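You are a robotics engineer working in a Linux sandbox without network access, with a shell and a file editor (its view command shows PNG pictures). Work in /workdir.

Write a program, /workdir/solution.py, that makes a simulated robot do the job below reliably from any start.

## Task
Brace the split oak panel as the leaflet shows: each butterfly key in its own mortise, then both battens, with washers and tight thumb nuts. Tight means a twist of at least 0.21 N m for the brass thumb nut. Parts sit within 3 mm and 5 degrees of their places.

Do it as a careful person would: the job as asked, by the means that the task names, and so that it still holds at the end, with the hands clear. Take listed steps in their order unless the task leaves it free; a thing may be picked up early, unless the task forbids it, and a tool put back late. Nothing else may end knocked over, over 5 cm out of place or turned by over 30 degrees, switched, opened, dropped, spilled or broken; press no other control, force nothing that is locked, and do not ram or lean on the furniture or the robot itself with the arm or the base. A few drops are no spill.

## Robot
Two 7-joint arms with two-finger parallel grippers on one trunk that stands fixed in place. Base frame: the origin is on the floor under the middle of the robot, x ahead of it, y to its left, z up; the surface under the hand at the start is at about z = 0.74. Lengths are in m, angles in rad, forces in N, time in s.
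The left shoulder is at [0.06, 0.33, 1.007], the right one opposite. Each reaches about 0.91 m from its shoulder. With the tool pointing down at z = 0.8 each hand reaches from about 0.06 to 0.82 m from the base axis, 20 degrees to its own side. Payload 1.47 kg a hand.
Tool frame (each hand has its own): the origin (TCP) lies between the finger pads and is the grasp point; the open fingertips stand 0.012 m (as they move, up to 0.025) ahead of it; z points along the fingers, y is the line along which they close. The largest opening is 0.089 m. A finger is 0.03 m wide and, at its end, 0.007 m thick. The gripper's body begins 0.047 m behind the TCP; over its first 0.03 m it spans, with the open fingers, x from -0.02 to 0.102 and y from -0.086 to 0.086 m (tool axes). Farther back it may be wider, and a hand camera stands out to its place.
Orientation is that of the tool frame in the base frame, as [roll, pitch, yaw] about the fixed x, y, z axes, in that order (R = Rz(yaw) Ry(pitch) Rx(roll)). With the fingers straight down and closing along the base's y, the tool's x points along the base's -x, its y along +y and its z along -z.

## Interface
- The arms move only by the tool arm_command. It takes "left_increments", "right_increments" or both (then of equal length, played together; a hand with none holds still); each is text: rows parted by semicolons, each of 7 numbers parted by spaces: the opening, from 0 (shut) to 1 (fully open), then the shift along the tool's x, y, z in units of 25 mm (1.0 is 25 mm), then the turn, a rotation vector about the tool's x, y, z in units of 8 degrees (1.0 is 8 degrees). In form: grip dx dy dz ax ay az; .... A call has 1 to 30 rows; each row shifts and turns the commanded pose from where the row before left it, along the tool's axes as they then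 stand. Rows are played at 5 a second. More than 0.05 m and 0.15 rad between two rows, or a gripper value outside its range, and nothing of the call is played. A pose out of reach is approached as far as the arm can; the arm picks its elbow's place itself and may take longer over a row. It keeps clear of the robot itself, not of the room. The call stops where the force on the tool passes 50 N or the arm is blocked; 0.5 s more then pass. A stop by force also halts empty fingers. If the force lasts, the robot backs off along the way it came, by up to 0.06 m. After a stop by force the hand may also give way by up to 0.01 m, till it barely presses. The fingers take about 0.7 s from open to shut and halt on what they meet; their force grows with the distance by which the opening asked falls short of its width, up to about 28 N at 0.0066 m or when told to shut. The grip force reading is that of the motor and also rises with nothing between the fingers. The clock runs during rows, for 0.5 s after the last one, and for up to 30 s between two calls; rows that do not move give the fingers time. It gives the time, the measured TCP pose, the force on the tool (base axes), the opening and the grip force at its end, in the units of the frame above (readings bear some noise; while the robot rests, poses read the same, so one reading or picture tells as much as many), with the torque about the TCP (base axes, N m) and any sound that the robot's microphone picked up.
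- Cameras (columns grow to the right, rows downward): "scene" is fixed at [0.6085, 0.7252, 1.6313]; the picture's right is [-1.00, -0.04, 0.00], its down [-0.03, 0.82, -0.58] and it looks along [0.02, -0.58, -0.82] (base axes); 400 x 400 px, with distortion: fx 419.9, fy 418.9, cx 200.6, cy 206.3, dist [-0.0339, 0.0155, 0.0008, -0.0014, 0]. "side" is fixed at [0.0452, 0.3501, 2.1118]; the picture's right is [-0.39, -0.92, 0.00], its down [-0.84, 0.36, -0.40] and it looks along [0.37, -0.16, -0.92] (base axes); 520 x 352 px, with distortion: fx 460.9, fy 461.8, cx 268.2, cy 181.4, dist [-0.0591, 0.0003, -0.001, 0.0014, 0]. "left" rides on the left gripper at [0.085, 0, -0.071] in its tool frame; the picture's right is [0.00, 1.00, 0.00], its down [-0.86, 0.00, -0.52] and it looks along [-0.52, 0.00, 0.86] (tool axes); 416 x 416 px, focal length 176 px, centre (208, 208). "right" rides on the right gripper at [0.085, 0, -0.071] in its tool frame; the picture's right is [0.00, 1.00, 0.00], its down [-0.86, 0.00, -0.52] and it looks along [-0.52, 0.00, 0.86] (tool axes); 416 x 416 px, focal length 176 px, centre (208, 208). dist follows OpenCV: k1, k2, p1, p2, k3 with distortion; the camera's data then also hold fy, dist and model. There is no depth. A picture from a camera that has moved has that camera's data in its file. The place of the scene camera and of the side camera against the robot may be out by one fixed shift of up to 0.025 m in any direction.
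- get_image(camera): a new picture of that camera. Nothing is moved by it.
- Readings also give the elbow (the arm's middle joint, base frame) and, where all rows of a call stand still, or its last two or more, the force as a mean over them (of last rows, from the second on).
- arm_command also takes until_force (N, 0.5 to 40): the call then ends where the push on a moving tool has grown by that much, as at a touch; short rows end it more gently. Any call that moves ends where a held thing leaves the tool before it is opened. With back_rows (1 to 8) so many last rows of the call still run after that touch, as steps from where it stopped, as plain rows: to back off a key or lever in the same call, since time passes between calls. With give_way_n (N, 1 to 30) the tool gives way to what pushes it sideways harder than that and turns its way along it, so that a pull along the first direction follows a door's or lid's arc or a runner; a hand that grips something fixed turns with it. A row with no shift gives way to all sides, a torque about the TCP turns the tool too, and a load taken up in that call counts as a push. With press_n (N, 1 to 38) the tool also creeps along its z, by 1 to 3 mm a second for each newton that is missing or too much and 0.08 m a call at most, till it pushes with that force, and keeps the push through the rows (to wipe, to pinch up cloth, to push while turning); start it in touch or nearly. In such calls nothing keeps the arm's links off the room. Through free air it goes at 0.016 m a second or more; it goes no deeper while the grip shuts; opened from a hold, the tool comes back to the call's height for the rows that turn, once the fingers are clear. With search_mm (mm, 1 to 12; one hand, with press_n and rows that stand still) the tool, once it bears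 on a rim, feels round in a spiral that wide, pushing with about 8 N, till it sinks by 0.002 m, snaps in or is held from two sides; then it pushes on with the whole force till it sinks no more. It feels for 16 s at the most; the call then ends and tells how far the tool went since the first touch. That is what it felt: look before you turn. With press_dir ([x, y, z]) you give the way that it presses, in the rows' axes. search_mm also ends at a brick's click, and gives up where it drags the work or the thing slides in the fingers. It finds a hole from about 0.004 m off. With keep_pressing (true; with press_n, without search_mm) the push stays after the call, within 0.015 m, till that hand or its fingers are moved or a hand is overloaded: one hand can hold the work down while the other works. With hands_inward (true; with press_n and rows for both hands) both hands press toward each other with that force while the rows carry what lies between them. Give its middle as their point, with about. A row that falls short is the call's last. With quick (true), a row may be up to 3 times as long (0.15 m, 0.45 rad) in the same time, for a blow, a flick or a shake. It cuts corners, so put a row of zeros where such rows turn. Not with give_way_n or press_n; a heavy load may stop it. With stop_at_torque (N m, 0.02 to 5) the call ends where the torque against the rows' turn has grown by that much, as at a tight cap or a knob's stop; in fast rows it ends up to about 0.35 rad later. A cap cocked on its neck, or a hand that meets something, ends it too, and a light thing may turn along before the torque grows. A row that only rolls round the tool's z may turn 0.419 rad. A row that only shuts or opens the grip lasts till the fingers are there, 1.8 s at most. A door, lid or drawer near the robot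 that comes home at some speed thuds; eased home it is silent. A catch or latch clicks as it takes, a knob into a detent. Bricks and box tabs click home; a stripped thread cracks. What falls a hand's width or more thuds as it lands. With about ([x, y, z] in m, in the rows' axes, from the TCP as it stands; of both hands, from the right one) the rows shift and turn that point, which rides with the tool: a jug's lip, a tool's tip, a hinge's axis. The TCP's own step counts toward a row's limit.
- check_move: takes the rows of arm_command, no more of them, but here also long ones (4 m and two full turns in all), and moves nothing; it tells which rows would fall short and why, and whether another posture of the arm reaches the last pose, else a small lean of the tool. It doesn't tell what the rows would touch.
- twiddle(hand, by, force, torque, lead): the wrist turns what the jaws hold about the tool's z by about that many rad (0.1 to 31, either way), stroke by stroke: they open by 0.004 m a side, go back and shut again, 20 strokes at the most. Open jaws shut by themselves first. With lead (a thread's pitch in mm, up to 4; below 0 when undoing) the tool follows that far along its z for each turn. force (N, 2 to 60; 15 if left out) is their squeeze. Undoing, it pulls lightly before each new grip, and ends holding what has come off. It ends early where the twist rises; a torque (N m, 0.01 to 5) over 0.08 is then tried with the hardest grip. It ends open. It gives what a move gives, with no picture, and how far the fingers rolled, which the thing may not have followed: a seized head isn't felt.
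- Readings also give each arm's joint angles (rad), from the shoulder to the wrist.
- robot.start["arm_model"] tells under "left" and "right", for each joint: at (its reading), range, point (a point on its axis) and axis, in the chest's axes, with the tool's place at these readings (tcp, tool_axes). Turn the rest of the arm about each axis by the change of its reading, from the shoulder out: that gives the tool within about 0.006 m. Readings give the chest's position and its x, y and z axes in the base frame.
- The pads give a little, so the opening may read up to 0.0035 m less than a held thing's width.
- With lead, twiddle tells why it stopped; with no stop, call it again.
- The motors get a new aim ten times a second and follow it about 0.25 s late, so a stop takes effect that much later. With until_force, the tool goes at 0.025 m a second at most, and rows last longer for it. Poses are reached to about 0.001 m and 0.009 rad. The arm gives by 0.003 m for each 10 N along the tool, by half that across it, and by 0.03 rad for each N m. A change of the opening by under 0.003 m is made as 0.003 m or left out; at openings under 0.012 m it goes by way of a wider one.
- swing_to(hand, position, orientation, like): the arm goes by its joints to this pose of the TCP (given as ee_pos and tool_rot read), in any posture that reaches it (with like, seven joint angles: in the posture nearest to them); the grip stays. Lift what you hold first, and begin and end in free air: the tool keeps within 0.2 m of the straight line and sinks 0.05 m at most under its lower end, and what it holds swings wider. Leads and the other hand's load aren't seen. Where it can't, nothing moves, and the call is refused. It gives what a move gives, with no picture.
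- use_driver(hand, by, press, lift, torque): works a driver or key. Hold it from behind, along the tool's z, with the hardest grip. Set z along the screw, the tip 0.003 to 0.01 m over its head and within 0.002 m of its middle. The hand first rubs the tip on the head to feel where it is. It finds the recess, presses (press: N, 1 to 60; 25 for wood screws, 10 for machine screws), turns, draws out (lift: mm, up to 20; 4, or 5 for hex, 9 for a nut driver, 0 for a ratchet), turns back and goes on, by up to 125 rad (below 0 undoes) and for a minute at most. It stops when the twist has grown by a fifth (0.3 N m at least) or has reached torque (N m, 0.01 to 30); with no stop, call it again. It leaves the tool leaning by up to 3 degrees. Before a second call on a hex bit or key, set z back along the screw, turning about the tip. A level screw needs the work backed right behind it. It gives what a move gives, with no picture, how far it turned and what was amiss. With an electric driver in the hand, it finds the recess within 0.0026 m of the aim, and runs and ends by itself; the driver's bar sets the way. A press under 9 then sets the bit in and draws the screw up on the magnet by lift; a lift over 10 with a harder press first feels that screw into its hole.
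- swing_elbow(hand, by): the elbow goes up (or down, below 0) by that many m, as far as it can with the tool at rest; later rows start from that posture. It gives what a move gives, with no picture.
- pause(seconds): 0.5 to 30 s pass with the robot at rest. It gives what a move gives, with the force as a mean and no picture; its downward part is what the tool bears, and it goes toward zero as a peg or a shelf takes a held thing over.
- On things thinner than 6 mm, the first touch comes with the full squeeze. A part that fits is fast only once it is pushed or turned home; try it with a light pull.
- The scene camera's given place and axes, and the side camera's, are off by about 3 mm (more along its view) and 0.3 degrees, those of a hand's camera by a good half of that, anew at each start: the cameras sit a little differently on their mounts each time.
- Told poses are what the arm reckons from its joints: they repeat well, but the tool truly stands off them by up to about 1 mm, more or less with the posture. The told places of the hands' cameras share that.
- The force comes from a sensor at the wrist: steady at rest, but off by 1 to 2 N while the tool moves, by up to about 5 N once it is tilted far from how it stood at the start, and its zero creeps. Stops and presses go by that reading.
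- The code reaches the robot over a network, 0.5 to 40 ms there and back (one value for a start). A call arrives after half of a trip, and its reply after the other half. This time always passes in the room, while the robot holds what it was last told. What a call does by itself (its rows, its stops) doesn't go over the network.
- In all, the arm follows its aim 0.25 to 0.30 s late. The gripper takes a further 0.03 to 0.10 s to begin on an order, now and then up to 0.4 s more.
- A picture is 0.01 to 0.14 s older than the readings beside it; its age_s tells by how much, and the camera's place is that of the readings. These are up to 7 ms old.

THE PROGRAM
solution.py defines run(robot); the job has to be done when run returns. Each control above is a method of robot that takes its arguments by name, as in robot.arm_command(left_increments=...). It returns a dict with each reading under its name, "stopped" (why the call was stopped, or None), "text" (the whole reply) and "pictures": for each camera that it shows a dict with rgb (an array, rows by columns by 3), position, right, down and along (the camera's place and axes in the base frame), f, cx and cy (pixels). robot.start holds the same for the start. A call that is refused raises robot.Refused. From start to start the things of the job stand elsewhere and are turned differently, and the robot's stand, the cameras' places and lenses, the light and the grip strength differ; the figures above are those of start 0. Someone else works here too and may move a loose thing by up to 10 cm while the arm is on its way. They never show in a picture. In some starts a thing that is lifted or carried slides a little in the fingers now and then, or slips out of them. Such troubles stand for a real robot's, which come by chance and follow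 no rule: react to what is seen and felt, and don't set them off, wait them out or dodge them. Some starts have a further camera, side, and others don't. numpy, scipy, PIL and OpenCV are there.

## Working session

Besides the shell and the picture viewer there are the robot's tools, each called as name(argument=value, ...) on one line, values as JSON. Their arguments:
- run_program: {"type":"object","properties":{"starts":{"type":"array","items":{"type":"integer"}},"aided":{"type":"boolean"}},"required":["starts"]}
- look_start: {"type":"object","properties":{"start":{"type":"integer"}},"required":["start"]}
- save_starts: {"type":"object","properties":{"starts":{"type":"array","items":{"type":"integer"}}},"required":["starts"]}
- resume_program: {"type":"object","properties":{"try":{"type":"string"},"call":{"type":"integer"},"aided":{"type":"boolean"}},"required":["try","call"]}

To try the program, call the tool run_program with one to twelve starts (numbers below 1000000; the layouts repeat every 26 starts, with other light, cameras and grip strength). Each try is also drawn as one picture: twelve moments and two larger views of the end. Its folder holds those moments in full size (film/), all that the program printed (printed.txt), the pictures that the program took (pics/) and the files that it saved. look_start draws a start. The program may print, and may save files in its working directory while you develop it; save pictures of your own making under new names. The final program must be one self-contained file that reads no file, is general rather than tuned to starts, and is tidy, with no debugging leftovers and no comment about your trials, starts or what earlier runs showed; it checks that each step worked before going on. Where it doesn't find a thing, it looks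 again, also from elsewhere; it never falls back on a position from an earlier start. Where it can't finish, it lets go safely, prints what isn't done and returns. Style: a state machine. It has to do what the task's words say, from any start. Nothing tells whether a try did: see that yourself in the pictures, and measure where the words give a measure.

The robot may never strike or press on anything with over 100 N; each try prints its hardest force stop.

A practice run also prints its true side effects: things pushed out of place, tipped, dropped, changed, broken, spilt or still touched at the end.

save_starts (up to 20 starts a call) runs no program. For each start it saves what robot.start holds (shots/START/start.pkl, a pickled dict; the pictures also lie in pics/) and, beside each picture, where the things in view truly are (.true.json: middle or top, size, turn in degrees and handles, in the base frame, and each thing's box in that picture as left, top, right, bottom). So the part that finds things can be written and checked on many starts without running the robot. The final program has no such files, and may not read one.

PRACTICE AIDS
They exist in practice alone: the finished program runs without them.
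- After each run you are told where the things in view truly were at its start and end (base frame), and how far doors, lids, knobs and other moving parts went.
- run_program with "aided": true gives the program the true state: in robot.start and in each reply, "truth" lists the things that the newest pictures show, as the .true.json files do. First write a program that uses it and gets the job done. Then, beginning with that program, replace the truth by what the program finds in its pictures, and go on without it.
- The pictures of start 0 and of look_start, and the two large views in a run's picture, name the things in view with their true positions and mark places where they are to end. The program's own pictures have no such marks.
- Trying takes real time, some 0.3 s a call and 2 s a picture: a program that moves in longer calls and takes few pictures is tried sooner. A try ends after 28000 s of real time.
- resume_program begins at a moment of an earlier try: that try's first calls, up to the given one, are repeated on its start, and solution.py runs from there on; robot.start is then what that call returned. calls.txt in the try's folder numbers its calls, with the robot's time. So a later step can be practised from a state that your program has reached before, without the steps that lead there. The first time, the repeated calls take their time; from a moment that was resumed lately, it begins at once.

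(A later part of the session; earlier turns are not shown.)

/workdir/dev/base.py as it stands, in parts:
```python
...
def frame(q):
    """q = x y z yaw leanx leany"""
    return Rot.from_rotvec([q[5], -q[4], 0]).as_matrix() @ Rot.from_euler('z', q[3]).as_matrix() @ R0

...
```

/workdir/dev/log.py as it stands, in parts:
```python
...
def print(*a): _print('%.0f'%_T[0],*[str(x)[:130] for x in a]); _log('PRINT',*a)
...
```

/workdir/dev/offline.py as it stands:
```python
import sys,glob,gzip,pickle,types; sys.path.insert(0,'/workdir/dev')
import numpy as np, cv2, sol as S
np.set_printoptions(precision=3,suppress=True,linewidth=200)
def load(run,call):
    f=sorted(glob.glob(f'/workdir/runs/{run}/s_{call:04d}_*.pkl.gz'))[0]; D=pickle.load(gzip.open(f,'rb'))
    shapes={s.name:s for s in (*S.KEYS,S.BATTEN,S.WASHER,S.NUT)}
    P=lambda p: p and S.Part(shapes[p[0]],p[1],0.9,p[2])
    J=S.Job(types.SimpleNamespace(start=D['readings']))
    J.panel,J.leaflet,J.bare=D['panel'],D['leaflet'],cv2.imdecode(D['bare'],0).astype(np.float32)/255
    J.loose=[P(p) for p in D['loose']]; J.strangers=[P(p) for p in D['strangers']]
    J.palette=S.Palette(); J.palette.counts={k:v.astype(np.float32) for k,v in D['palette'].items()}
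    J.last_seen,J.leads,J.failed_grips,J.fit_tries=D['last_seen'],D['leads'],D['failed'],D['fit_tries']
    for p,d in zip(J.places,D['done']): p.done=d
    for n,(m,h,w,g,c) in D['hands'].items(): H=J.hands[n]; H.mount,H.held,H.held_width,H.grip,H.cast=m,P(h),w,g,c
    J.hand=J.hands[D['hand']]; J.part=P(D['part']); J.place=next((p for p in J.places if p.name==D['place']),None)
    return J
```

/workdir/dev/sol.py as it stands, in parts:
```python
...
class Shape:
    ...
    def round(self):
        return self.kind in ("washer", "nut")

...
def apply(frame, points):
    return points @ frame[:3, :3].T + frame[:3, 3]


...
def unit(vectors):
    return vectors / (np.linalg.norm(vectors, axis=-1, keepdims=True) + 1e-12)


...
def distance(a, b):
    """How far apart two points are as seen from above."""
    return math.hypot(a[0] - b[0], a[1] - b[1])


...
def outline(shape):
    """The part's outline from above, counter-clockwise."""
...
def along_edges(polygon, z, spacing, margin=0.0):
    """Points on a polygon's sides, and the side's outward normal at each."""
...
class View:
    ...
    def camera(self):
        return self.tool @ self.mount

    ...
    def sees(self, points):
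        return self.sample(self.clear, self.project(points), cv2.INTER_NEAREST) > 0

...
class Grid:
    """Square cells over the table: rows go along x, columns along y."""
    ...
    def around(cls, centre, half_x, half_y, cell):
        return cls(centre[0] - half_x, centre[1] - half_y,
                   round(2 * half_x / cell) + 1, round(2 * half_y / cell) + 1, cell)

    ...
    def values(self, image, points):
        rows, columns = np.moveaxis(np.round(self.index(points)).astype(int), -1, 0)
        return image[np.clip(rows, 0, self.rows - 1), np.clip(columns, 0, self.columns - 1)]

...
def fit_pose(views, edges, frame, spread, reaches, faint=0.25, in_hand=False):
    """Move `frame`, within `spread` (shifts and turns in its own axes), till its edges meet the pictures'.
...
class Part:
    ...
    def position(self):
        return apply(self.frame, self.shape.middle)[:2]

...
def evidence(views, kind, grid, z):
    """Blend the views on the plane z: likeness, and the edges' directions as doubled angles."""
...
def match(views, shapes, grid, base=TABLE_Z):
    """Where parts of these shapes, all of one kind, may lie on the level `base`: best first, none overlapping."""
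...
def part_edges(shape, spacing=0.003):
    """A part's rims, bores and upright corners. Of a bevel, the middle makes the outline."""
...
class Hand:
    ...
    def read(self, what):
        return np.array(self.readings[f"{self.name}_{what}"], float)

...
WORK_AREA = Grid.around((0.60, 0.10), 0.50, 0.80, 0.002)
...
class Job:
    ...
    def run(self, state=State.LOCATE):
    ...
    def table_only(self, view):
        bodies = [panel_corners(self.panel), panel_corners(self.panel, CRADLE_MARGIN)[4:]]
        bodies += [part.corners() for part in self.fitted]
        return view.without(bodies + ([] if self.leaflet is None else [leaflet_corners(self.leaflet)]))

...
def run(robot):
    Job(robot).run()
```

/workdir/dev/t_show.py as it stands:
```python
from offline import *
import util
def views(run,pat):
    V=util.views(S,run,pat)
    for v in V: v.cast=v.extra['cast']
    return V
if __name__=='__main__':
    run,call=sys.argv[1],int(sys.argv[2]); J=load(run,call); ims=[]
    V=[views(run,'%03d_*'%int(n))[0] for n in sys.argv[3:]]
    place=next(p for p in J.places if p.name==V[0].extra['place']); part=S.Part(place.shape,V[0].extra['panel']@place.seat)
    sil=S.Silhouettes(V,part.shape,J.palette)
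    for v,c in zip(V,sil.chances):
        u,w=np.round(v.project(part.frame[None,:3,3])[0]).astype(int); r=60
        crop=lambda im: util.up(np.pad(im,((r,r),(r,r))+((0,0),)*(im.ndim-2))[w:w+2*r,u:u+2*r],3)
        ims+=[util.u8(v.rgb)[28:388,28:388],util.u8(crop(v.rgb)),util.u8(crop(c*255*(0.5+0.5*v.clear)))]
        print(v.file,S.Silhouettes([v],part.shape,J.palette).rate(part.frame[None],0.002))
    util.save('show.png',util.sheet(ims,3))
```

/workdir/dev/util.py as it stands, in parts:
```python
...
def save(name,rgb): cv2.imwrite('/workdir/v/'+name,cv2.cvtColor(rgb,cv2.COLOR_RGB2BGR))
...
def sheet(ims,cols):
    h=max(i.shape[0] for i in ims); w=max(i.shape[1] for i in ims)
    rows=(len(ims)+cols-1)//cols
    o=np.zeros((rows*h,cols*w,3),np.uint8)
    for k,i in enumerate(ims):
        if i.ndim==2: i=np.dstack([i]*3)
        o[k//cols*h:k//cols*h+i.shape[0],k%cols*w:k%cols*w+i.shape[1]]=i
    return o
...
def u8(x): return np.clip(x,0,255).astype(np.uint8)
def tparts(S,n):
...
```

View /workdir/v/show.png

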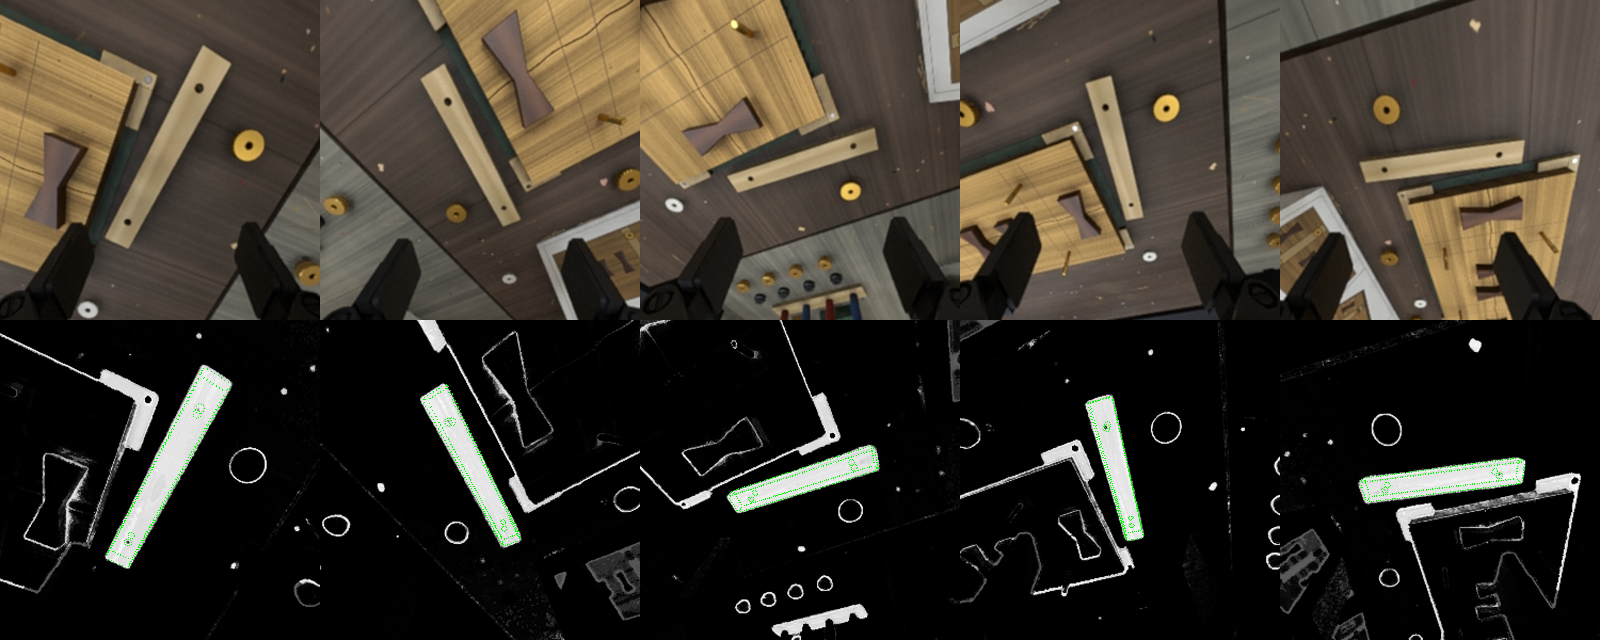

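```bash
cd /workdir && sed -n 95,212p src/b_view.py; sed -n 1,75p src/d_parts.py
```

```text
        return (points[..., :2] - [self.x, self.y]) / self.cell

    def values(self, image, points):
        rows, columns = np.moveaxis(np.round(self.index(points)).astype(int), -1, 0)
        return image[np.clip(rows, 0, self.rows - 1), np.clip(columns, 0, self.columns - 1)]

    def depths(self, mask):
        """How far inside the mask each cell lies."""
        return cv2.distanceTransform(mask.astype(np.uint8), cv2.DIST_L2, 5) * self.cell

    def paint(self, polygons, value=1.0, image=None):
        image = np.zeros((self.rows, self.columns), np.float32) if image is None else image
        for polygon in polygons:
            corners = np.round(self.index(polygon)[:, ::-1] * 16).astype(np.int32)
            cv2.fillPoly(image, [corners], float(value), shift=4)
        return image


def turned(polygon, yaw):
    return polygon @ flat(0, 0, 0, yaw)[:2, :2].T


# --------------------------------------------------------------------------- fitting edges

@dataclass
class Edges:
    """Short pieces of a thing's edges in its own frame, each with the normals of the two faces that meet in it."""
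    points: np.ndarray
    normals: np.ndarray
    others: np.ndarray
    spacing: float
    creases: np.ndarray = None      # of a solid: whether a piece shows between two faces in view, or as an outline
                                    # without these, every piece shows, and its normal points from light to dark


def find_edges(view, edges, frame, reach):
    """Look across each edge piece, `reach` pixels each way, for the sharpest change of colour.

    Returns the pixels found, the edge normals in the picture and how sharp each change is.
    """
    points = apply(frame, edges.points)
    normals, others = edges.normals @ frame[:3, :3].T, edges.others @ frame[:3, :3].T
    tangents = unit(np.cross(others, normals))
    middle = view.project(points)
    along = view.project(points + tangents * edges.spacing / 2) - middle
    across = unit(along[:, ::-1] * [1, -1])
    across *= np.sign(np.sum(across * (view.project(points + normals * 1e-3) - middle), axis=1))[:, None]
    step, lag = 0.25, 4
    offsets = np.arange(-reach - step * (lag + 1), reach + step * (lag + 1.5), step)
    pixels = (middle[:, None, None] + offsets[:, None, None] * across[:, None, None]
              + np.linspace(-0.8, 0.8, 5)[:, None] * along[:, None, None])
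    profile = np.sqrt(np.maximum(view.sample(view.rgb, pixels, cv2.INTER_CUBIC).mean(axis=2), 1.0))
    change = profile[:, :-2 * lag] - profile[:, 2 * lag:]
    if edges.creases is None:
        sharpness = change @ [0.8, 0.6, -0.2]
    else:
        grey = change.mean(axis=2, keepdims=True)
        sharpness = np.sqrt(3 * grey[..., 0] ** 2 + 6 * np.sum((change - grey) ** 2, axis=2))
    offsets = offsets[lag:-lag]
    best = np.argmax(sharpness[:, 1:-1] * (1 - 0.3 * (offsets[1:-1] / reach) ** 2), axis=1) + 1
    before, peak, after = (sharpness[np.arange(len(best)), best + k] for k in (-1, 0, 1))
    bend = np.minimum(before - 2 * peak + after, -1e-6)
    found = offsets[best] + step * np.clip((before - after) / (2 * bend), -1, 1)
    usable = view.sample(view.clear, middle[:, None] + np.array([-2.0, 0.0, 2.0])[:, None] * across[:, None],
                         cv2.INTER_NEAREST).all(axis=1)
    if edges.creases is not None:
        sight = unit(view.camera[:3, 3] - points)
        usable &= sum(np.sum(sight * faces, axis=1) > 0.12 for faces in (normals, others)) == 1 + edges.creases
        usable &= np.abs(np.sum(sight * tangents, axis=1)) < 0.9
    return middle + found[:, None] * across, across, np.where(usable, np.maximum(peak, 1e-3), 0.0)


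def solve(residuals, values, spread, rounds=4):
    """Robust Gauss-Newton. `residuals` gives pixel errors and their weights; `spread` holds values near 0."""
    for _ in range(rounds):
        errors, weights = residuals(values)
        slopes = np.column_stack([(residuals(values + 1e-5 * axis)[0] - errors) / 1e-5
                                  for axis in np.eye(len(values))])
        scale = max(0.4, 1.5 * np.median(np.abs(errors[weights > 0]))) if np.any(weights > 0) else 1.0
        weights = weights / (1 + (errors / scale) ** 2) ** 2 / scale ** 2
        values = values - np.linalg.solve(slopes.T @ (slopes * weights[:, None]) + np.diag(spread ** -2.0),
                                          slopes.T @ (weights * errors) + values / spread ** 2)
    return values


def edge_weights(sharpness, faint):
    return np.where(sharpness > faint, np.minimum(sharpness / (4 * faint), 1.0), 0.0)


@dataclass
class Fit:
    frame: np.ndarray
    match: float        # the share of the edges in view that lie where the fit puts them
    seen: float         # the share of the edges that is in view


def fit_pose(views, edges, frame, spread, reaches, faint=0.25, in_hand=False):
    """Move `frame`, within `spread` (shifts and turns in its own axes), till its edges meet the pictures'.

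    The frame of a thing `in_hand` is given in the tool's frame.
    """
    def frames(v):
        return [(view.tool if in_hand else np.eye(4)) @ frame @ pose(v[:3], v[3:]) for view in views]

    def residuals(v):
        return np.concatenate([np.sum((view.project(apply(there, edges.points)) - pixels) * across, axis=1)
                               for view, there, (pixels, across, _) in zip(views, frames(v), found)]), weights

    values = np.zeros(6)
    for turn, reach in enumerate((*reaches, 3.0)):
        found = [find_edges(view, edges, there, reach) for view, there in zip(views, frames(values))]
        sharpness = np.concatenate([each[2] for each in found])
        weights = edge_weights(sharpness, faint)
        if turn < len(reaches):
            values = solve(residuals, values, np.array(spread, float))
    good = (np.abs(residuals(values)[0]) < 1.0) & (sharpness > faint)
    return Fit(frame @ pose(values[:3], values[3:]), good.sum() / max(np.sum(sharpness > 0), 1),
               float(np.mean(sharpness > 0)))
# --------------------------------------------------------------------------- the loose parts

@dataclass(eq=False)
class Part:
    shape: Shape
    frame: np.ndarray
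    score: float = 0.0
    inspected: bool = False         # whether its frame comes from a close look from all sides

    @property
    def position(self):
        return apply(self.frame, self.shape.middle)[:2]

    @property
    def tilt(self):
        return angle_between(self.frame[:3, 2], UP)

    def corners(self, grow=0.0):
        """The corners of a convex body round the part."""
        rim = outline(self.shape)
        rim = rim + grow * np.sign(rim)
        return apply(self.frame, np.vstack([at_height(rim, 0.0), at_height(rim, self.shape.height)]))

    @property
    def footprint(self):
        return cv2.convexHull(np.float32(self.corners()[:, :2]))[:, 0]


def likeness(kind, contrast):
    """How well a tint, taken against the ground round it, suits the top of a part of this kind."""
    light, red, yellow = np.moveaxis(contrast, -1, 0)
    if kind == "key":
        return (ramp(red + 0.3 * light, 0.02, 0.07) * ramp(light, 0.65, 0.45)
                * ramp(red, 0.45, 0.3) * ramp(yellow, 0.5, 0.35))
    if kind == "batten":
        return ramp(light, 0.2, 0.45) * ramp(yellow, 0.5, 0.35) * ramp(yellow, -0.1, 0.0)
    if kind == "washer":
        return ramp(light, 0.35, 0.7) * ramp(yellow, 0.0, -0.08)
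    return ramp(yellow + 0.5 * light, 0.3, 0.5) * ramp(yellow, -0.1, 0.03) * ramp(red, 0.45, 0.3)


def evidence(views, kind, grid, z):
    """Blend the views on the plane z: likeness, and the edges' directions as doubled angles."""
    total, weights = np.zeros((grid.rows, grid.columns, 3), np.float32), 0.0
    for view in views:
        tint, seen = view.from_above(view.tint, grid, z)
        ground, _ = view.from_above(view.ground, grid, z)
        down, across = (cv2.Sobel(tint * np.float32([1, 2, 0.7]), -1, *order, scale=1 / 8)
                        for order in ((0, 1), (1, 0)))
        a, b, c = (np.sum(p * q, axis=2) for p, q in ((down, down), (down, across), (across, across)))
        strength = a + c + (grid.cell * 9) ** 2
        rays = unit(grid.points(z) - view.camera[:3, 3])
        weight = (cv2.erode(seen.astype(np.uint8), None) * rays[..., 2] ** 4).astype(np.float32)[..., None]
        total += weight * np.dstack([likeness(kind, tint - ground), (a - c) / strength, 2 * b / strength])
        weights = weights + weight
    return total / (weights + 0.01)


def template(shape, yaw, cell):
    """What `evidence` shows of a part's top: like inside and unlike round it, with edges between."""
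    reach = cell * math.ceil((math.hypot(shape.length, shape.width) / 2 + 0.008) / cell)
    fine = Grid.around((0, 0), reach + cell / 3, reach + cell / 3, cell / 3)
    top = fine.paint([turned(outline(shape), yaw)])
    fine.paint([turned(circle(shape.bore) + middle, yaw) for middle in bores(shape)], 0.0, top)
    solid = top.astype(np.uint8)
    depth = fine.depths(solid) - fine.depths(1 - solid)
    inside, outside = (depth > 0.001) & (depth < 0.008), (depth < -0.001) & (depth > -0.007)
    down, across = np.gradient(cv2.GaussianBlur(top, (0, 0), 1.5))
    slope = np.hypot(down, across) + 1e-9
    layers = np.dstack([inside / inside.sum() - outside / outside.sum(),
                        (down ** 2 - across ** 2) / slope / slope.sum(), 2 * down * across / slope / slope.sum()])
    return 9 * cv2.resize(layers.astype(np.float32), None, fx=1 / 3, fy=1 / 3, interpolation=cv2.INTER_AREA)


def match(views, shapes, grid, base=TABLE_Z):
```

```bash
cd /workdir && dev/lg 027_start119 850 1060 200 | grep -v "SWING\|SEARCH\|CHOOSE\|measure_panel" | cut -c1-200; echo; dev/lg 027_start118 205 222 200 | cut -c1-180; echo; dev/lg 027_start127 160 172 200 | cut -c1-180
```

```text
 852.2 #508   sight thumb nut ('0.97', array([-1., -1.]))
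 857.7 #511   shows 0.81 thumb nut [735.2 265.7 748. ] truth []
 858.8 #512   settled [0.1 0.  0.2] [ 1.6  4.  -1.8] goal [735.2 265.7 784.1]
 860.4 #513     l arm_com {'until_force': 4.0} pos [735.5 265.8 768.1] w 46.3 F [-0.1  0.   0.6] Tz 0.020 yaw 1.573 j7 -1.34  
 861.3 #514     l arm_com {} pos [735.4 265.8 768.1] w 28.1 F [ 0.  -0.2  1. ] Tz 0.020 yaw 1.573 j7 -1.34  
 862.9 #515     l arm_com {'until_force': 12.0} pos [735.1 265.7 780.7] w 0.0 F [-0.7  0.1  2.9] Tz 0.010 yaw 1.573 j7 -1.34 STOP stopped in row 4 (left hand): the held thing left the tool; the comman
 862.9 #515   grip thumb nut [735.2 265.7 748. ] tilt 0 yaw 0 sc 0.87 l w28 t0.00 r0.00 skew0.00 u0 d6.5 o18 c0.21 thumb nut on the near stud of the first batten
 862.9 #515 PRINT pick: the thumb nut slipped from the left hand
 862.9 #515 RECOVER left 
 863.9 #516     l arm_com {} pos [735.2 266.1 781.3] w 10.1 F [0.  0.3 2.6] Tz 0.010 yaw 1.573 j7 -1.34  
 870.5 #521   leads [[734.0, 268.0], [746.0, 517.0], [611.0, 517.0]]
 870.5 #521   leads [[734.0, 268.0], [746.0, 517.0], [611.0, 517.0]]
 870.5 #521 INSPECT left 
 889.8 #533   found thumb nut [735.5 266.  748. ] tilt 0 yaw -12 sc 0.67 truth []
 889.8 #533 PICK left 
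 904.5 #539   settled [ 0.3  0.1 -0.2] [-3.6  2.  -2.8] goal [735.5 266.  784.1]
 905.9 #540     l arm_com {'until_force': 4.0} pos [735.3 265.6 768.3] w 46.1 F [0.1 0.1 0.8] Tz 0.010 yaw -1.515 j7 1.57  
 906.8 #541     l arm_com {} pos [735.2 265.6 768.3] w 27.6 F [0.2 0.  0.6] Tz 0.020 yaw -1.514 j7 1.57  
 908.1 #542     l arm_com {'until_force': 12.0} pos [734.9 266.2 780.1] w 27.6 F [-0.2  0.2  0.2] Tz 0.010 yaw -1.514 j7 1.58  
 908.1 #542   grip thumb nut [735.5 266.  748. ] tilt 0 yaw -12 sc 0.67 l w28 t0.00 r-0.00 skew0.00 u0 d6.5 o18 c0.22 thumb nut on the near stud of the first batten
 908.1 #542 FIT left thumb nut on the near stud of the first batten
 910.2 #543     l arm_com {} pos [662.6 197.5 850.9] w 0.0 F [-0.3  0.1  0.9] Tz 0.010 yaw -2.163 j7 1.10 STOP stopped in row 8 (left hand): the held thing left the tool; the comman 
 910.2 #543   MISS left at [662.6 197.5 850.9] goal [496.3  39.2 871.1] miss 0.230 1.50 span 0.462 turn 0.07 [0.4, 0.62, -0.23, 1.54, 0.16, 1.0, 1.1] | stopped in row 8 (left hand): the held thing lef
 910.2 #543 PRINT fit: the thumb nut slipped from the left hand
 910.2 #543 RECOVER left 
 911.6 #544     l arm_com {} pos [662.7 197.2 851.1] w 10.1 F [ 0.  -0.1  0.7] Tz 0.010 yaw -2.163 j7 1.10  
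 918.2 #549   leads [[686.0, 179.0], [545.0, 5.0], [545.0, 110.0]]
 918.2 #549   leads [[686.0, 179.0], [545.0, 5.0], [545.0, 110.0]]
 918.2 #549 INSPECT left 
 937.7 #561   found thumb nut [686.7 178.6 745.9] tilt 0 yaw -170 sc 0.48 truth []
 937.7 #561 PICK left 
 948.5 #563   settled [ 0.1 -0.  -0.5] [-1.2 -2.  -2.8] goal [696.2 177.8 785.1]
 949.8 #564     l arm_com {'until_force': 4.0} pos [696.  178.1 769.4] w 45.6 F [ 0.1 -0.2  0.8] Tz 0.020 yaw 3.050 j7 0.13  
 950.7 #565     l arm_com {} pos [696.1 178.1 769.4] w 28.1 F [0.  0.2 0.7] Tz 0.010 yaw 3.050 j7 0.13  
 951.8 #566     l arm_com {'until_force': 12.0} pos [695.7 178.1 782.1] w 28.1 F [-0.1 -0.1  0.1] Tz 0.010 yaw 3.050 j7 0.13  
 951.8 #566   grip thumb nut [686.7 178.6 745.9] tilt 0 yaw -170 sc 0.48 l w28 t0.14 r-0.00 skew0.00 u-12 d5.0 o18 c1.86 STAGE
 951.8 #566 SET_DOWN left 
 951.8 #566   landing lean [-0.0, 0.14, 0.0] thumb nut [360. 140. 748.] tilt 0 yaw 75 sc 0.00
 962.2 #568     l arm_com {'until_force': 3.0} pos [355.7 130.5 768.6] w 27.6 F [0.  0.1 0.2] Tz 0.020 yaw 1.051 j7 -1.81 STOP stopped in row 7 (left hand): the force on the tool changed by as much 
 963.1 #569     l arm_com {} pos [355.8 130.5 769. ] w 37.9 F [0.  0.  0.7] Tz 0.010 yaw 1.051 j7 -1.81  
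 964.0 #570 PICK left 
 969.9 #572   sight thumb nut ('0.94', array([2., 1.]))
 972.1 #574   shows 0.37 thumb nut [362.4 139.6 748. ] truth []
 974.5 #577   settled [-0.4 -0.1  0.3] [-1.6 -3.   0.4] goal [362.4 139.6 784.1]
 976.0 #578     l arm_com {'until_force': 4.0} pos [363.1 139.8 767.5] w 46.3 F [-0.1 -0.2  0.8] Tz 0.020 yaw 2.618 j7 0.10  
 977.1 #579     l arm_com {} pos [363.3 139.1 767.7] w 27.6 F [-0.1  0.   0.5] Tz 0.010 yaw 2.618 j7 0.10  
 978.5 #580     l arm_com {'until_force': 12.0} pos [362.4 139.5 779.4] w 27.6 F [-0.1  0.3 -0.3] Tz 0.010 yaw 2.618 j7 0.06  
 978.5 #580   grip thumb nut [362.4 139.6 748. ] tilt 0 yaw 0 sc 0.00 l w28 t0.00 r0.00 skew0.00 u-0 d6.5 o18 c0.01 thumb nut on the near stud of the first batten
 978.5 #580 FIT left thumb nut on the near stud of the first batten
 981.5 #582   fit measure_hold [ 1.5 -0.5 -0.4  4.4  3.   0. ] match 0.39 seen 0.17
 981.5 #582   fit measure_hold [ 0.2 -0.2 -0.1 -1.  -7.8 -0. ] match 0.59 seen 0.17
 981.5 #582   fit measure_hold [-1.2  0.3  0.3 -2.5 -7.  -0. ] match 0.40 seen 0.18
 985.6 #588   settled [0.1 0.2 0. ] [ 1.5 -1.7  2.8] goal [497.1  39.4 841.6]
 987.1 #589     l arm_com {'until_force': 4.0} pos [497.3  39.5 829.1] w 27.6 F [ 0.4 -0.1  0.2] Tz 0.010 yaw 2.880 j7 0.51  
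 988.4 #590     l arm_com {'press_n': 10.0} pos [498.4  38.8 823.4] w 27.6 F [-1.9  1.1  9.3] Tz 0.000 yaw 2.880 j7 0.51  
 988.4 #590 THREAD left 
 989.8 #591     l arm_com {} pos [498.3  38.9 823.4] w 37.9 F [0.  0.2 0.8] Tz 0.000 yaw 2.880 j7 0.51  
 992.9 #594   settled [ 0.5 -0.1 -0.2] [-0.6  5.   2. ] goal [496.1  39.6 830.9]
 993.9 #595     l arm_com {} pos [496.6  38.9 833.2] w 18.0 F [-1.5  0.6  4.8] Tz 0.010 yaw -1.659 j7 2.14  
 993.9 #595 PRINT thread: the thumb nut on the near stud of the first batten is not between the fingers
 993.9 #595 RECOVER left 
 995.2 #596     l arm_com {} pos [496.4  39.  833.1] w 28.1 F [0.1 0.  0.5] Tz 0.010 yaw -1.659 j7 2.14  
1003.3 #601   leads [[496.0, 38.0], [544.0, 251.0], [463.0, 266.0]]
1003.3 #601   leads [[496.0, 38.0], [544.0, 251.0], [463.0, 266.0]]
1003.3 #601 INSPECT left 
1020.6 #611   found thumb nut [496.6  39.2 803.3] tilt 180 yaw 69 sc 0.61 truth []
1020.6 #611 PICK left 
1030.0 #613   settled [-0.3  0.2 -0.5] [-3.3 -7.   0.6] goal [494.8  40.5 841.9]
1031.3 #614     l arm_com {'until_force': 4.0} pos [495.3  40.8 827.3] w 46.1 F [ 0.1 -0.2  0.7] Tz 0.010 yaw 2.515 j7 0.05  
1032.4 #615     l arm_com {} pos [495.3  40.9 827.3] w 28.1 F [-0.1  0.   1. ] Tz 0.010 yaw 2.515 j7 0.05  
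1033.8 #616     l arm_com {'until_force': 12.0} pos [495.1  40.4 838.8] w 28.1 F [-0.3 -0.3  0.3] Tz -0.020 yaw 2.515 j7 0.05  
1033.8 #616   grip thumb nut [496.6  39.2 803.3] tilt 180 yaw 69 sc 0.61 l w28 t-0.45 r0.00 skew0.00 u12 d4.4 o18 c5.16 STAGE
1033.8 #616 SET_DOWN left 
1033.8 #616   landing lean [0.0, 1.0, 0.0] thumb nut [340. 100. 766.] tilt 97 yaw 152 sc 0.00
1042.0 #618     l arm_com {'until_force': 3.0} pos [329.2  79.  766.2] w 28.1 F [-0.4  0.1  1.5] Tz -0.030 yaw -2.098 j7 2.78 STOP stopped in row 7 (left hand): the force on the tool changed by as muc
1042.9 #619     l arm_com {} pos [328.5  79.6 766.1] w 37.9 F [0.1 0.1 0.8] Tz 0.010 yaw -2.098 j7 2.79  
1043.8 #620   leads [[341.0, 100.0]]
1043.8 #620 INSPECT left 

 207.7 #135   shows 0.55 large key [563.6  53.2 771.7] truth []
 207.7 #135 CHOOSE left 
 207.7 #135 PICK left 
 210.9 #137   sight medium key ('0.86', array([1.5, 0.5]))
 215.2 #139   shows 0.74 medium key [595.5 357.6 751. ] truth []
 216.1 #140   settled [-0.2  0.4  0.5] [-0.6  0.  -3.5] goal [595.5 357.6 796.4]
 217.8 #141     l arm_com {'until_force': 4.0} pos [595.1 357.4 773.2] w 70.7 F [ 0.  -0.2  0.2] Tz -0.010 yaw 1.634 j7 -1.64  
 219.2 #142     l arm_com {} pos [595.4 357.3 773.9] w 0.0 F [-0.1 -0.2 -0.1] Tz -0.010 yaw 1.627 j7 -1.64  
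 219.2 #142   grip medium key [595.5 357.6 751. ] tilt 0 yaw 3 sc 0.80 l w53 t0.00 r0.00 skew0.00 u0 d2.0 o18 c0.13 medium key
 219.2 #142 PRINT pick: the fingers closed to 0 mm, which is not the medium key
 219.2 #142 RECOVER left 
 220.1 #143     l arm_com {} pos [595.4 357.3 773.8] w 9.9 F [-0.1 -0.1 -0.2] Tz -0.010 yaw 1.627 j7 -1.64  
 221.0 #144 CHOOSE left 
 221.0 #144 SEARCH left 

 162.7 #106   sight large key ('0.49', array([-3.,  4.]))
 167.4 #108     SWING l swing_elbow [-0.03, 0.4, -0.55, 2.04, 0.29, 0.78, 0.82] -> [-0.36, 0.35, -0.19, 2.04, 0.09, 0.76, 0.96] tool moved [-0.2  0.5 -0.1] None 1.1s
 167.4 #109   shows 0.21 large key [501.  597.9 751. ] truth []
 168.4 #110   settled [-0.1  0.3 -0.4] [ 3.6 -2.  -3.2] goal [501.  597.9 794.1]
 170.1 #111     l arm_com {'until_force': 4.0} pos [500.4 597.9 772.4] w 81.9 F [0.2 0.1 0.2] Tz 0.000 yaw -1.568 j7 0.94  
 171.4 #112     l arm_com {} pos [502.5 598.4 776.3] w 0.0 F [0.9 0.6 6.9] Tz 0.000 yaw -1.568 j7 0.94  
 171.4 #112   grip large key [501.  597.9 751. ] tilt 0 yaw 0 sc 0.57 l w64 t0.00 r0.00 skew0.00 u0 d2.0 o18 c0.24 large key
 171.4 #112 PRINT pick: the fingers closed to 0 mm, which is not the large key
 171.4 #112 RECOVER left 
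```

```bash
cd /workdir && grep " loose " runs/027_start127/log.txt | cut -c1-900; awk '$1>=0 && $1<=200' runs/027_start127/log.txt | grep " look " | awk '{printf "%s:%s:%s ",$1,$4,$5}'; dev/lg 027_start127 171 215 160 | grep "found\|leads"; for r in runs/02[17]_start1*; do grep " loose " $r/log.txt | python3 -c "
import sys,re
l=sys.stdin.read().split('strangers')[0]
print('$r'[-3:],sorted((float(b),a) for a,b in re.findall(r\"\('([a-z ]+)', [-\d.]+, [-\d.]+, ([\d.]+)\)\",l))[:3])"; done; sed -n 75,142p src/d_parts.py
```

```text
  72.6 #44   loose [('washer', 0.72, 0.126, 0.95), ('washer', 0.718, 0.212, 0.94), ('washer', 0.728, 0.064, 0.94), ('washer', 0.424, 0.102, 0.94), ('batten', 0.537, -0.084, 0.9), ('thumb n', 0.776, 0.406, 0.9), ('thumb n', 0.73, -0.056, 0.89), ('thumb n', 0.81, 0.486, 0.89), ('thumb n', 0.736, -0.17, 0.88), ('batten', 0.621, 0.357, 0.87), ('small k', 0.6, -0.144, 0.84), ('extra l', 0.378, -0.07, 0.81), ('medium ', 0.586, 0.452, 0.79), ('large k', 0.504, 0.594, 0.57)] strangers [('thumb n', 0.504, -0.286, 0.85), ('thumb n', 0.444, -0.286, 0.84), ('thumb n', 0.564, -0.286, 0.83), ('thumb n', 0.384, -0.286, 0.83)]
12.6:0:calibrateD 16.6:1:calibrateD 21.0:2:calibrateD 24.4:3:calibrateD 34.1:4:calibrateD 37.3:5:calibrateD 40.5:6:calibrateD 43.9:7:calibrateD 46.3:8:surveyD 48.5:9:surveyD 50.9:10:surveyD 53.3:11:surveyD 55.6:12:surveyD 58.5:13:surveyD 66.9:14:surveyD 69.3:15:surveyD 72.6:16:surveyD 87.3:17:pickD 90.6:18:pick 103.5:19:fit 104.5:20:fit 119.4:21:check 122.6:22:checkD 125.2:23:pickD 128.7:24:pick 138.7:25:fit 139.9:26:fit 155.7:27:check 158.5:28:checkD 162.7:29:pickD 167.4:30:pick 178.2:31:searchD 180.0:32:searchD 182.2:33:inspectD 187.9:34:inspectD 191.5:35:inspectD 196.1:36:inspectD  180.0 #119   leads [[332.0, 381.0], [518.0, 609.0],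 [578.0, 612.0]]
 180.0 #119   leads [[332.0, 381.0], [518.0, 609.0], [578.0, 612.0]]
 200.7 #132   found small key [335.4 373.2 750.4] tilt 90 yaw -26 sc 0.19 truth []
 200.7 #132   found small key [335.4 373.2 750.4] tilt 90 yaw -26 sc 0.19 truth []
 200.7 #132   found large key [327.3 381.  751. ] tilt 0 yaw 149 sc 0.60 truth []
104 [(0.74, 'extra l'), (0.75, 'large k'), (0.78, 'medium ')]
105 [(0.69, 'thumb n'), (0.73, 'large k'), (0.82, 'extra l')]
106 [(0.72, 'medium '), (0.8, 'extra l'), (0.8, 'large k')]
107 [(0.76, 'large k'), (0.79, 'extra l'), (0.79, 'medium ')]
108 [(0.78, 'large k'), (0.8, 'small k'), (0.82, 'batten')]
109 [(0.8, 'extra l'), (0.82, 'batten'), (0.83, 'small k')]
110 [(0.77, 'large k'), (0.78, 'batten'), (0.81, 'medium ')]
111 [(0.77, 'medium '), (0.8, 'batten'), (0.82, 'small k')]
112 [(0.79, 'medium '), (0.8, 'large k'), (0.82, 'extra l')]
113 [(0.74, 'large k'), (0.8, 'batten'), (0.8, 'medium ')]
114 [(0.56, 'medium '), (0.8, 'large k'), (0.8, 'small k')]
115 [(0.78, 'large k'), (0.78, 'medium '), (0.79, 'extra l')]
116 [(0.66, 'large k'), (0.78, 'extra l'), (0.78, 'medium ')]
117 [(0.82, 'extra l'), (0.82, 'thumb n'), (0.83, 'medium ')]
118 [(0.75, 'large k'), (0.8, 'medium '), (0.8, 'small k')]
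119 [(0.65, 'large k'), (0.77, 'small k'), (0.79, 'extra l')]
120 [(0.63, 'large k'), (0.74, 'small k'), (0.76, 'medium ')]
121 [(0.65, 'medium '), (0.72, 'large k'), (0.79, 'extra l')]
122 [(0.76, 'extra l'), (0.76, 'small k'), (0.77, 'medium ')]
123 [(0.77, 'extra l'), (0.77, 'medium '), (0.78, 'large k')]
124 [(0.78, 'medium '), (0.8, 'large k'), (0.83, 'extra l')]
125 [(0.74, 'medium '), (0.77, 'large k'), (0.82, 'extra l')]
126 [(0.78, 'medium '), (0.81, 'large k'), (0.81, 'small k')]
127 [(0.57, 'large k'), (0.79, 'medium '), (0.81, 'extra l')]
def match(views, shapes, grid, base=TABLE_Z):
    """Where parts of these shapes, all of one kind, may lie on the level `base`: best first, none overlapping."""
    layers = cv2.split(evidence(views, shapes[0].kind, grid, base + shapes[0].height))
    found = []
    for shape in shapes:
        yaws = np.linspace(0, math.pi, 1 if shape.round else round(shape.length / grid.cell), endpoint=False)
        best, best_yaw = np.zeros_like(layers[0]), np.zeros_like(layers[0])
        for yaw in yaws:
            like, *edge = (cv2.filter2D(layer, -1, kernel, borderType=cv2.BORDER_CONSTANT)
                           for layer, kernel in zip(layers, cv2.split(template(shape, yaw, grid.cell))))
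            score = np.sqrt(np.maximum(like, 0) * np.maximum(sum(edge), 0))
            best_yaw[score > best], best = yaw, np.maximum(score, best)
        for row, column in zip(*np.nonzero((best == cv2.dilate(best, np.ones((9, 9)))) & (best > 0.25))):
            found.append(Part(shape, flat(*grid.place(row, column), base, best_yaw[row, column]), best[row, column]))
    kept = []
    for part in sorted(found, key=lambda part: -part.score):
        if not any(overlap(part, other) for other in kept):
            kept.append(part)
    return kept


def overlap(part, other):
    hulls = [each.footprint * 1000 for each in (part, other)]
    return cv2.intersectConvexConvex(*hulls)[0] > 0.15 * min(map(cv2.contourArea, hulls))


@lru_cache(maxsize=None)
def part_edges(shape, spacing=0.003):
    """A part's rims, bores and upright corners. Of a bevel, the middle makes the outline."""
    def ring(diameter):
        return circle(diameter, round(math.pi * diameter / spacing) + 2)

    def add(points, normals, others, crease):
        pieces.append((points, *np.broadcast_arrays(normals, others, points)[:2], np.full(len(points), crease)))

    pieces = []
    body = ring(shape.length) if shape.round else outline(shape)
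    rims = [(body, shape.collar, -1, shape.bevel), (body, shape.height, 1, shape.bevel)]
    rims += [(ring(shape.bore)[::-1] + middle, z, cap, 0.0)
             for middle in bores(shape) for z, cap in ((0.0, -1), (shape.height, 1))]
    for (rim, z, cap, bevel), crease in product(rims, (False, True)):
        margin = 0.002 if bevel and not shape.round else 0.0
        points, normals = along_edges(rim, z - cap * bevel * (1 if crease else 0.5), spacing, margin)
        add(points - normals * bevel * (0 if crease else 0.5), normals, cap * UP, crease)
    if shape.collar:        # its rim shows only from underneath
        points, normals = along_edges(ring(COLLAR_WIDTH), 0.0005, spacing)
        add(points, unit(normals - 0.3 * UP), -UP, True)
    sides = along_edges(body, 0.0, 1.0)[1]
    levels = np.arange(shape.collar + 0.004, shape.height - 0.003, spacing)
    for corner, before, after in zip(body, np.roll(sides, 1, axis=0), sides):
        if np.cross(before, after)[2] > 0:
            add(np.array([[*corner, z] for z in levels]), before, after, False)
    points, normals, others, creases = map(np.concatenate, zip(*pieces))
    return Edges(points, normals, others, spacing * 0.7, creases)


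def bare_table(views, panel, grid):
    """For each cell, how surely it shows the bare wood of the table that the panel lies on."""
    around = apply(panel, along_edges(rectangle(*np.add(PANEL_SIZE, 0.14)), -PANEL_HEIGHT, 0.004)[0])
    total, weights = 0.0, 0.02
    for view in views:
        samples = view.sample(view.ground, view.project(around))[view.sees(around)]
        if len(samples) >= 20:
            tint, seen = view.from_above(view.tint, grid, TABLE_Z)
            bare = np.all(np.abs(tint - np.median(samples, axis=0)) < [0.55, 0.06, 0.13], axis=2)
            weight = seen * unit(grid.points(TABLE_Z) - view.camera[:3, 3])[..., 2] ** 4
            total, weights = total + weight * bare, weights + weight
    return cv2.medianBlur(np.float32(np.zeros((grid.rows, grid.columns)) + total / weights), 5)
```

```bash
cd /workdir/dev && python3 - <<'P'
from t_show import *
V=views('027_start127','0[01][0-9]_*surveyD')
J=load('027_start127',44)
ims=[util.u8(v.rgb) for v in V[2:6]]+[util.u8(views('027_start127',n)[0].rgb) for n in('029_*','030_*')]
g=S.Grid.around(J.panel[:2,3]+[.03,0],.39,.48,.002)
W=[J.table_only(v) for v in V]
E=S.evidence(W,'key',g,.762)
ims.append(util.u8(E[::-1,::-1,0]*255)[:416,:416])
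for p in S.match(W,S.KEYS,g)[:9]: print(p.shape.name,p.position,p.score)
util.save('a.png',util.sheet(ims,4))
P
```

```text
small key [ 0.6   -0.144] 0.8391322
extra large key [ 0.378 -0.07 ] 0.80729705
medium key [0.586 0.452] 0.794853
large key [0.504 0.594] 0.57129323
large key [0.328 0.38 ] 0.54468757
medium key [0.57  0.594] 0.50429046
small key [ 0.212 -0.188] 0.4206309
small key [ 0.272 -0.218] 0.34188557
small key [0.624 0.604] 0.32329983
```

View /workdir/v/a.png

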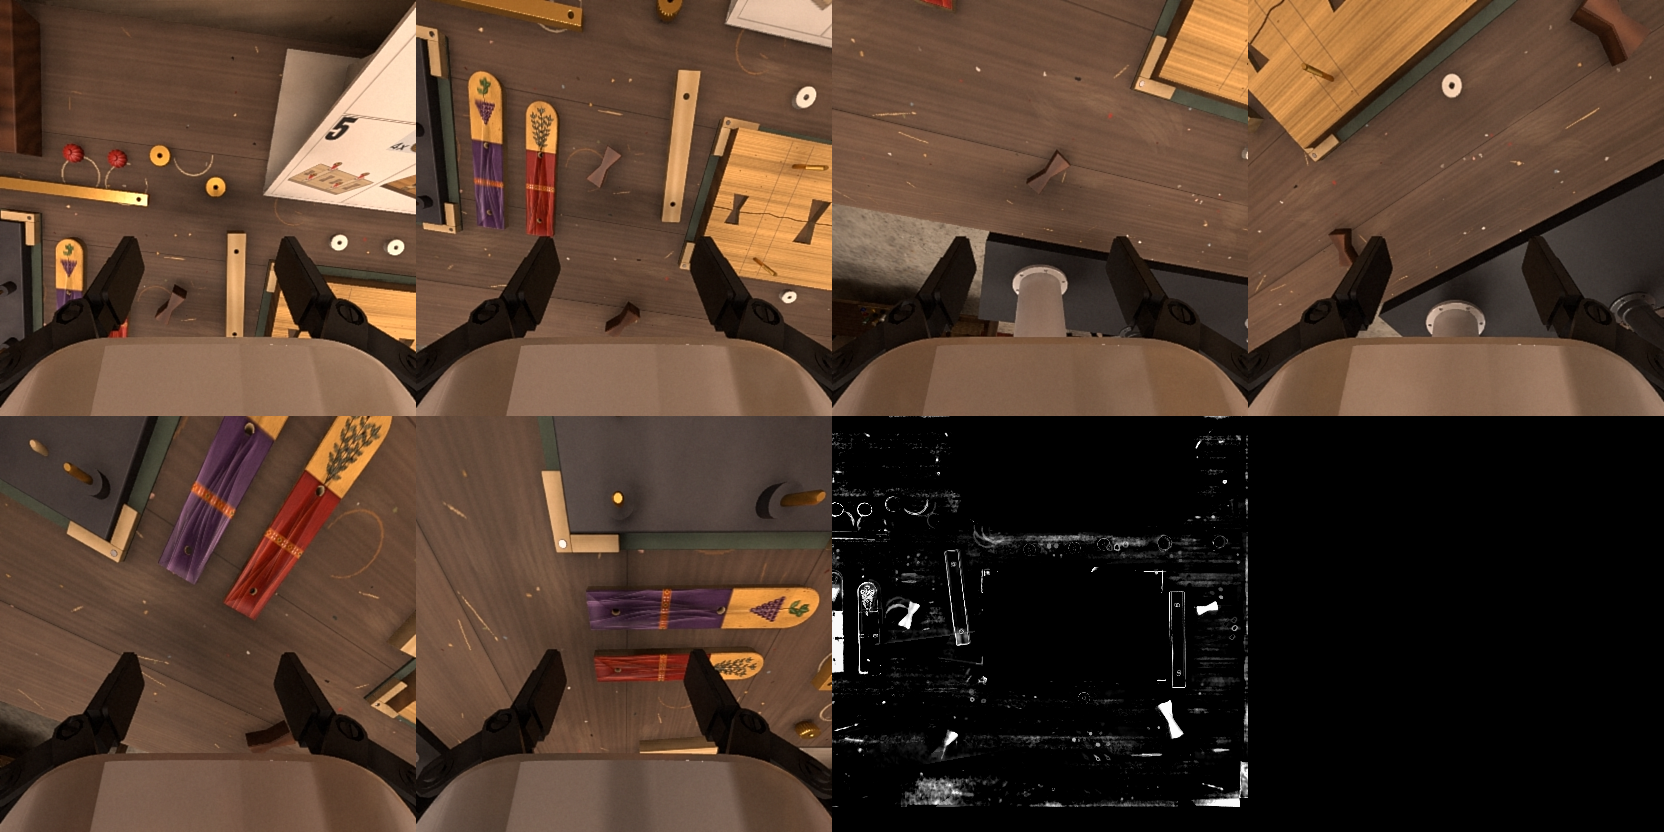

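```bash
cd /workdir/dev && cat > t_verify.py <<'P'
from t_show import *
import os,multiprocessing as mp,time
def work(run):
    n=int(run.split('start')[1]); f=sorted(glob.glob(f'/workdir/runs/{run}/s_*choose*'))[0]; J=load(run,int(os.path.basename(f)[2:6]))
    V=[J.table_only(v) for v in views(run,'*surveyD')]; T=util.tparts(S,n); out=[]
    for shapes,cell in S.FAMILIES:
        for p in S.match(V,shapes,S.Grid.around(J.panel[:2,3]+[.03,0],.39,.48,cell)):
            if p.score<.35: continue
            true=any(s is p.shape and S.distance(f[:3,3],p.position)<.008 for s,f in T)
            near=min(S.distance(f[:3,3],p.position) for s,f in T)
            W=[v for v in V if v.sees(p.frame[None,:3,3])[0] and S.unit(v.camera[:3,3]-p.frame[:3,3])[2]>.6]
            t=time.time()
            m=S.fit_pose(W,S.part_edges(p.shape),p.frame,(.002,.002,.001,.002,.002,.05),(3,2)).match if W else 0
            rim=S.outline(p.shape); rim=rim+.012*(S.unit(rim) if p.shape.round else np.sign(rim))
            ring=S.apply(p.frame,S.along_edges(rim,0,.004)[0])
            out.append((run,p.shape.name,p.position.round(3).tolist(),true,round(near,3),round(float(p.score),2),round(float(m),2),round(float(S.WORK_AREA.values(J.bare,ring).mean()),2),len(W),time.time()-t))
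    return out
if __name__=='__main__':
    cv2.setNumThreads(1)
    R=[os.path.basename(d) for r in sys.argv[1:] for d in sorted(glob.glob(f'/workdir/runs/{r}*')) if glob.glob(d+'/v_*surveyD.pkl')]
    with mp.Pool(2) as P: O=[x for o in P.map(work,R) for x in o]
    pickle.dump(O,open('/tmp/verify.pkl','wb'))
P
time python3 t_verify.py 019 021 027; python3 - <<'P'
import pickle,numpy as np
O=pickle.load(open('/tmp/verify.pkl','rb'))
for kind in('key','batten','washer','nut'):
    T=[o for o in O if kind in o[1] and o[3]]; F=[o for o in O if kind in o[1] and not o[3]]
    print(kind,len(T),len(F))
    for i,n in((5,'score'),(6,'match'),(7,'ring')): print('   ',n,'true',np.percentile([o[i] for o in T],[0,2,10,50]).round(2),'false',np.percentile([o[i] for o in F],[50,90,98,100]).round(2) if F else '')
    for o in sorted(T,key=lambda o:o[5]*o[6])[:3]: print('  T',o[:9])
    for o in sorted(F,key=lambda o:-o[5]*o[6])[:5]: print('  F',o[:9])
print(np.mean([o[9] for o in O]))
P
```

```text
key 144 159
    score true [0.54 0.65 0.74 0.8 ] false [0.44 0.55 0.57 0.58]
    match true [0.54 0.6  0.69 0.86] false [0.42 0.53 0.69 0.79]
    ring true [0.47 0.5  0.79 0.93] false [0.47 0.74 0.79 0.92]
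  T ('027_start120', 'large key', [0.547, 0.389], True, 0.001, 0.63, 0.61, 0.96, 2)
  T ('021_start114', 'medium key', [0.562, 0.425], True, 0.001, 0.56, 0.69, 0.98, 1)
  T ('021_start115', 'medium key', [0.721, 0.282], True, 0.001, 0.78, 0.54, 0.89, 4)
  F ('027_start125', 'medium key', [0.571, 0.593], False, 0.131, 0.52, 0.6, 0.41, 1)
  F ('021_start115', 'medium key', [0.573, 0.694], False, 0.142, 0.53, 0.56, 0.48, 1)
  F ('027_start119', 'large key', [0.506, 0.593], False, 0.129, 0.55, 0.53, 0.48, 1)
  F ('027_start121', 'medium key', [0.57, 0.595], False, 0.15, 0.55, 0.53, 0.43, 1)
  F ('021_start108', 'extra large key', [0.564, -0.323], False, 0.059, 0.48, 0.6, 0.22, 1)
batten 72 0
    score true [0.78 0.8  0.82 0.88] false 
    match true [0.44 0.5  0.58 0.72] false 
    ring true [0.49 0.55 0.75 0.93] false 
  T ('019_start39', 'batten', [0.585, 0.006], True, 0.001, 0.86, 0.44, 0.83, 2)
  T ('027_start120', 'batten', [0.512, -0.13], True, 0.001, 0.87, 0.48, 0.98, 4)
  T ('027_start120', 'batten', [0.386, 0.395], True, 0.001, 0.82, 0.53, 0.94, 3)
washer 144 4
    score true [0.8  0.83 0.87 0.92] false [0.38 0.4  0.4  0.4 ]
    match true [0.44 0.48 0.59 0.77] false [0.36 0.47 0.5  0.51]
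    ring true [0.74 0.92 0.96 0.98] false [0.88 0.97 0.98 0.98]
  T ('027_start116', 'washer', [0.647, -0.131], True, 0.002, 0.8, 0.45, 0.94, 4)
  T ('027_start120', 'washer', [0.717, 0.185], True, 0.002, 0.81, 0.47, 0.99, 4)
  T ('021_start113', 'washer', [0.578, -0.162], True, 0.001, 0.88, 0.44, 0.98, 3)
  F ('019_start32', 'washer', [0.403, -0.009], False, 0.002, 0.4, 0.51, 0.98, 2)
  F ('027_start126', 'washer', [0.746, 0.513], False, 0.083, 0.37, 0.39, 0.79, 3)
  F ('019_start32', 'washer', [0.747, 0.613], False, 0.121, 0.36, 0.34, 0.79, 3)
  F ('021_start105', 'washer', [0.42, 0.431], False, 0.001, 0.39, 0.31, 0.96, 2)
nut 144 403
    score true [0.69 0.82 0.84 0.88] false [0.44 0.84 0.86 0.89]
    match true [0.29 0.48 0.62 0.78] false [0.43 0.74 0.77 0.83]
    ring true [0.64 0.68 0.88 0.93] false [0.55 0.8  0.82 0.84]
  T ('021_start113', 'thumb nut', [0.48, 0.476], True, 0.001, 0.84, 0.29, 0.95, 2)
  T ('027_start120', 'thumb nut', [0.655, -0.133], True, 0.001, 0.84, 0.46, 0.97, 3)
  T ('027_start120', 'thumb nut', [0.643, -0.197], True, 0.002, 0.82, 0.48, 0.8, 4)
  F ('019_start38', 'thumb nut', [0.562, -0.238], False, 0.135, 0.81, 0.83, 0.0, 1)
  F ('021_start115', 'thumb nut', [0.503, -0.188], False, 0.072, 0.86, 0.77, 0.0, 2)
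  F ('027_start117', 'thumb nut', [0.504, -0.187], False, 0.09, 0.85, 0.77, 0.0, 2)
  F ('027_start124', 'thumb nut', [0.444, -0.287], False, 0.12, 0.85, 0.77, 0.0, 2)
  F ('027_start117', 'thumb nut', [0.444, -0.187], False, 0.087, 0.86, 0.76, 0.0, 2)
0.022075578208281616
real	1m49.141s
user	3m12.043s
sys	0m3.741s
```

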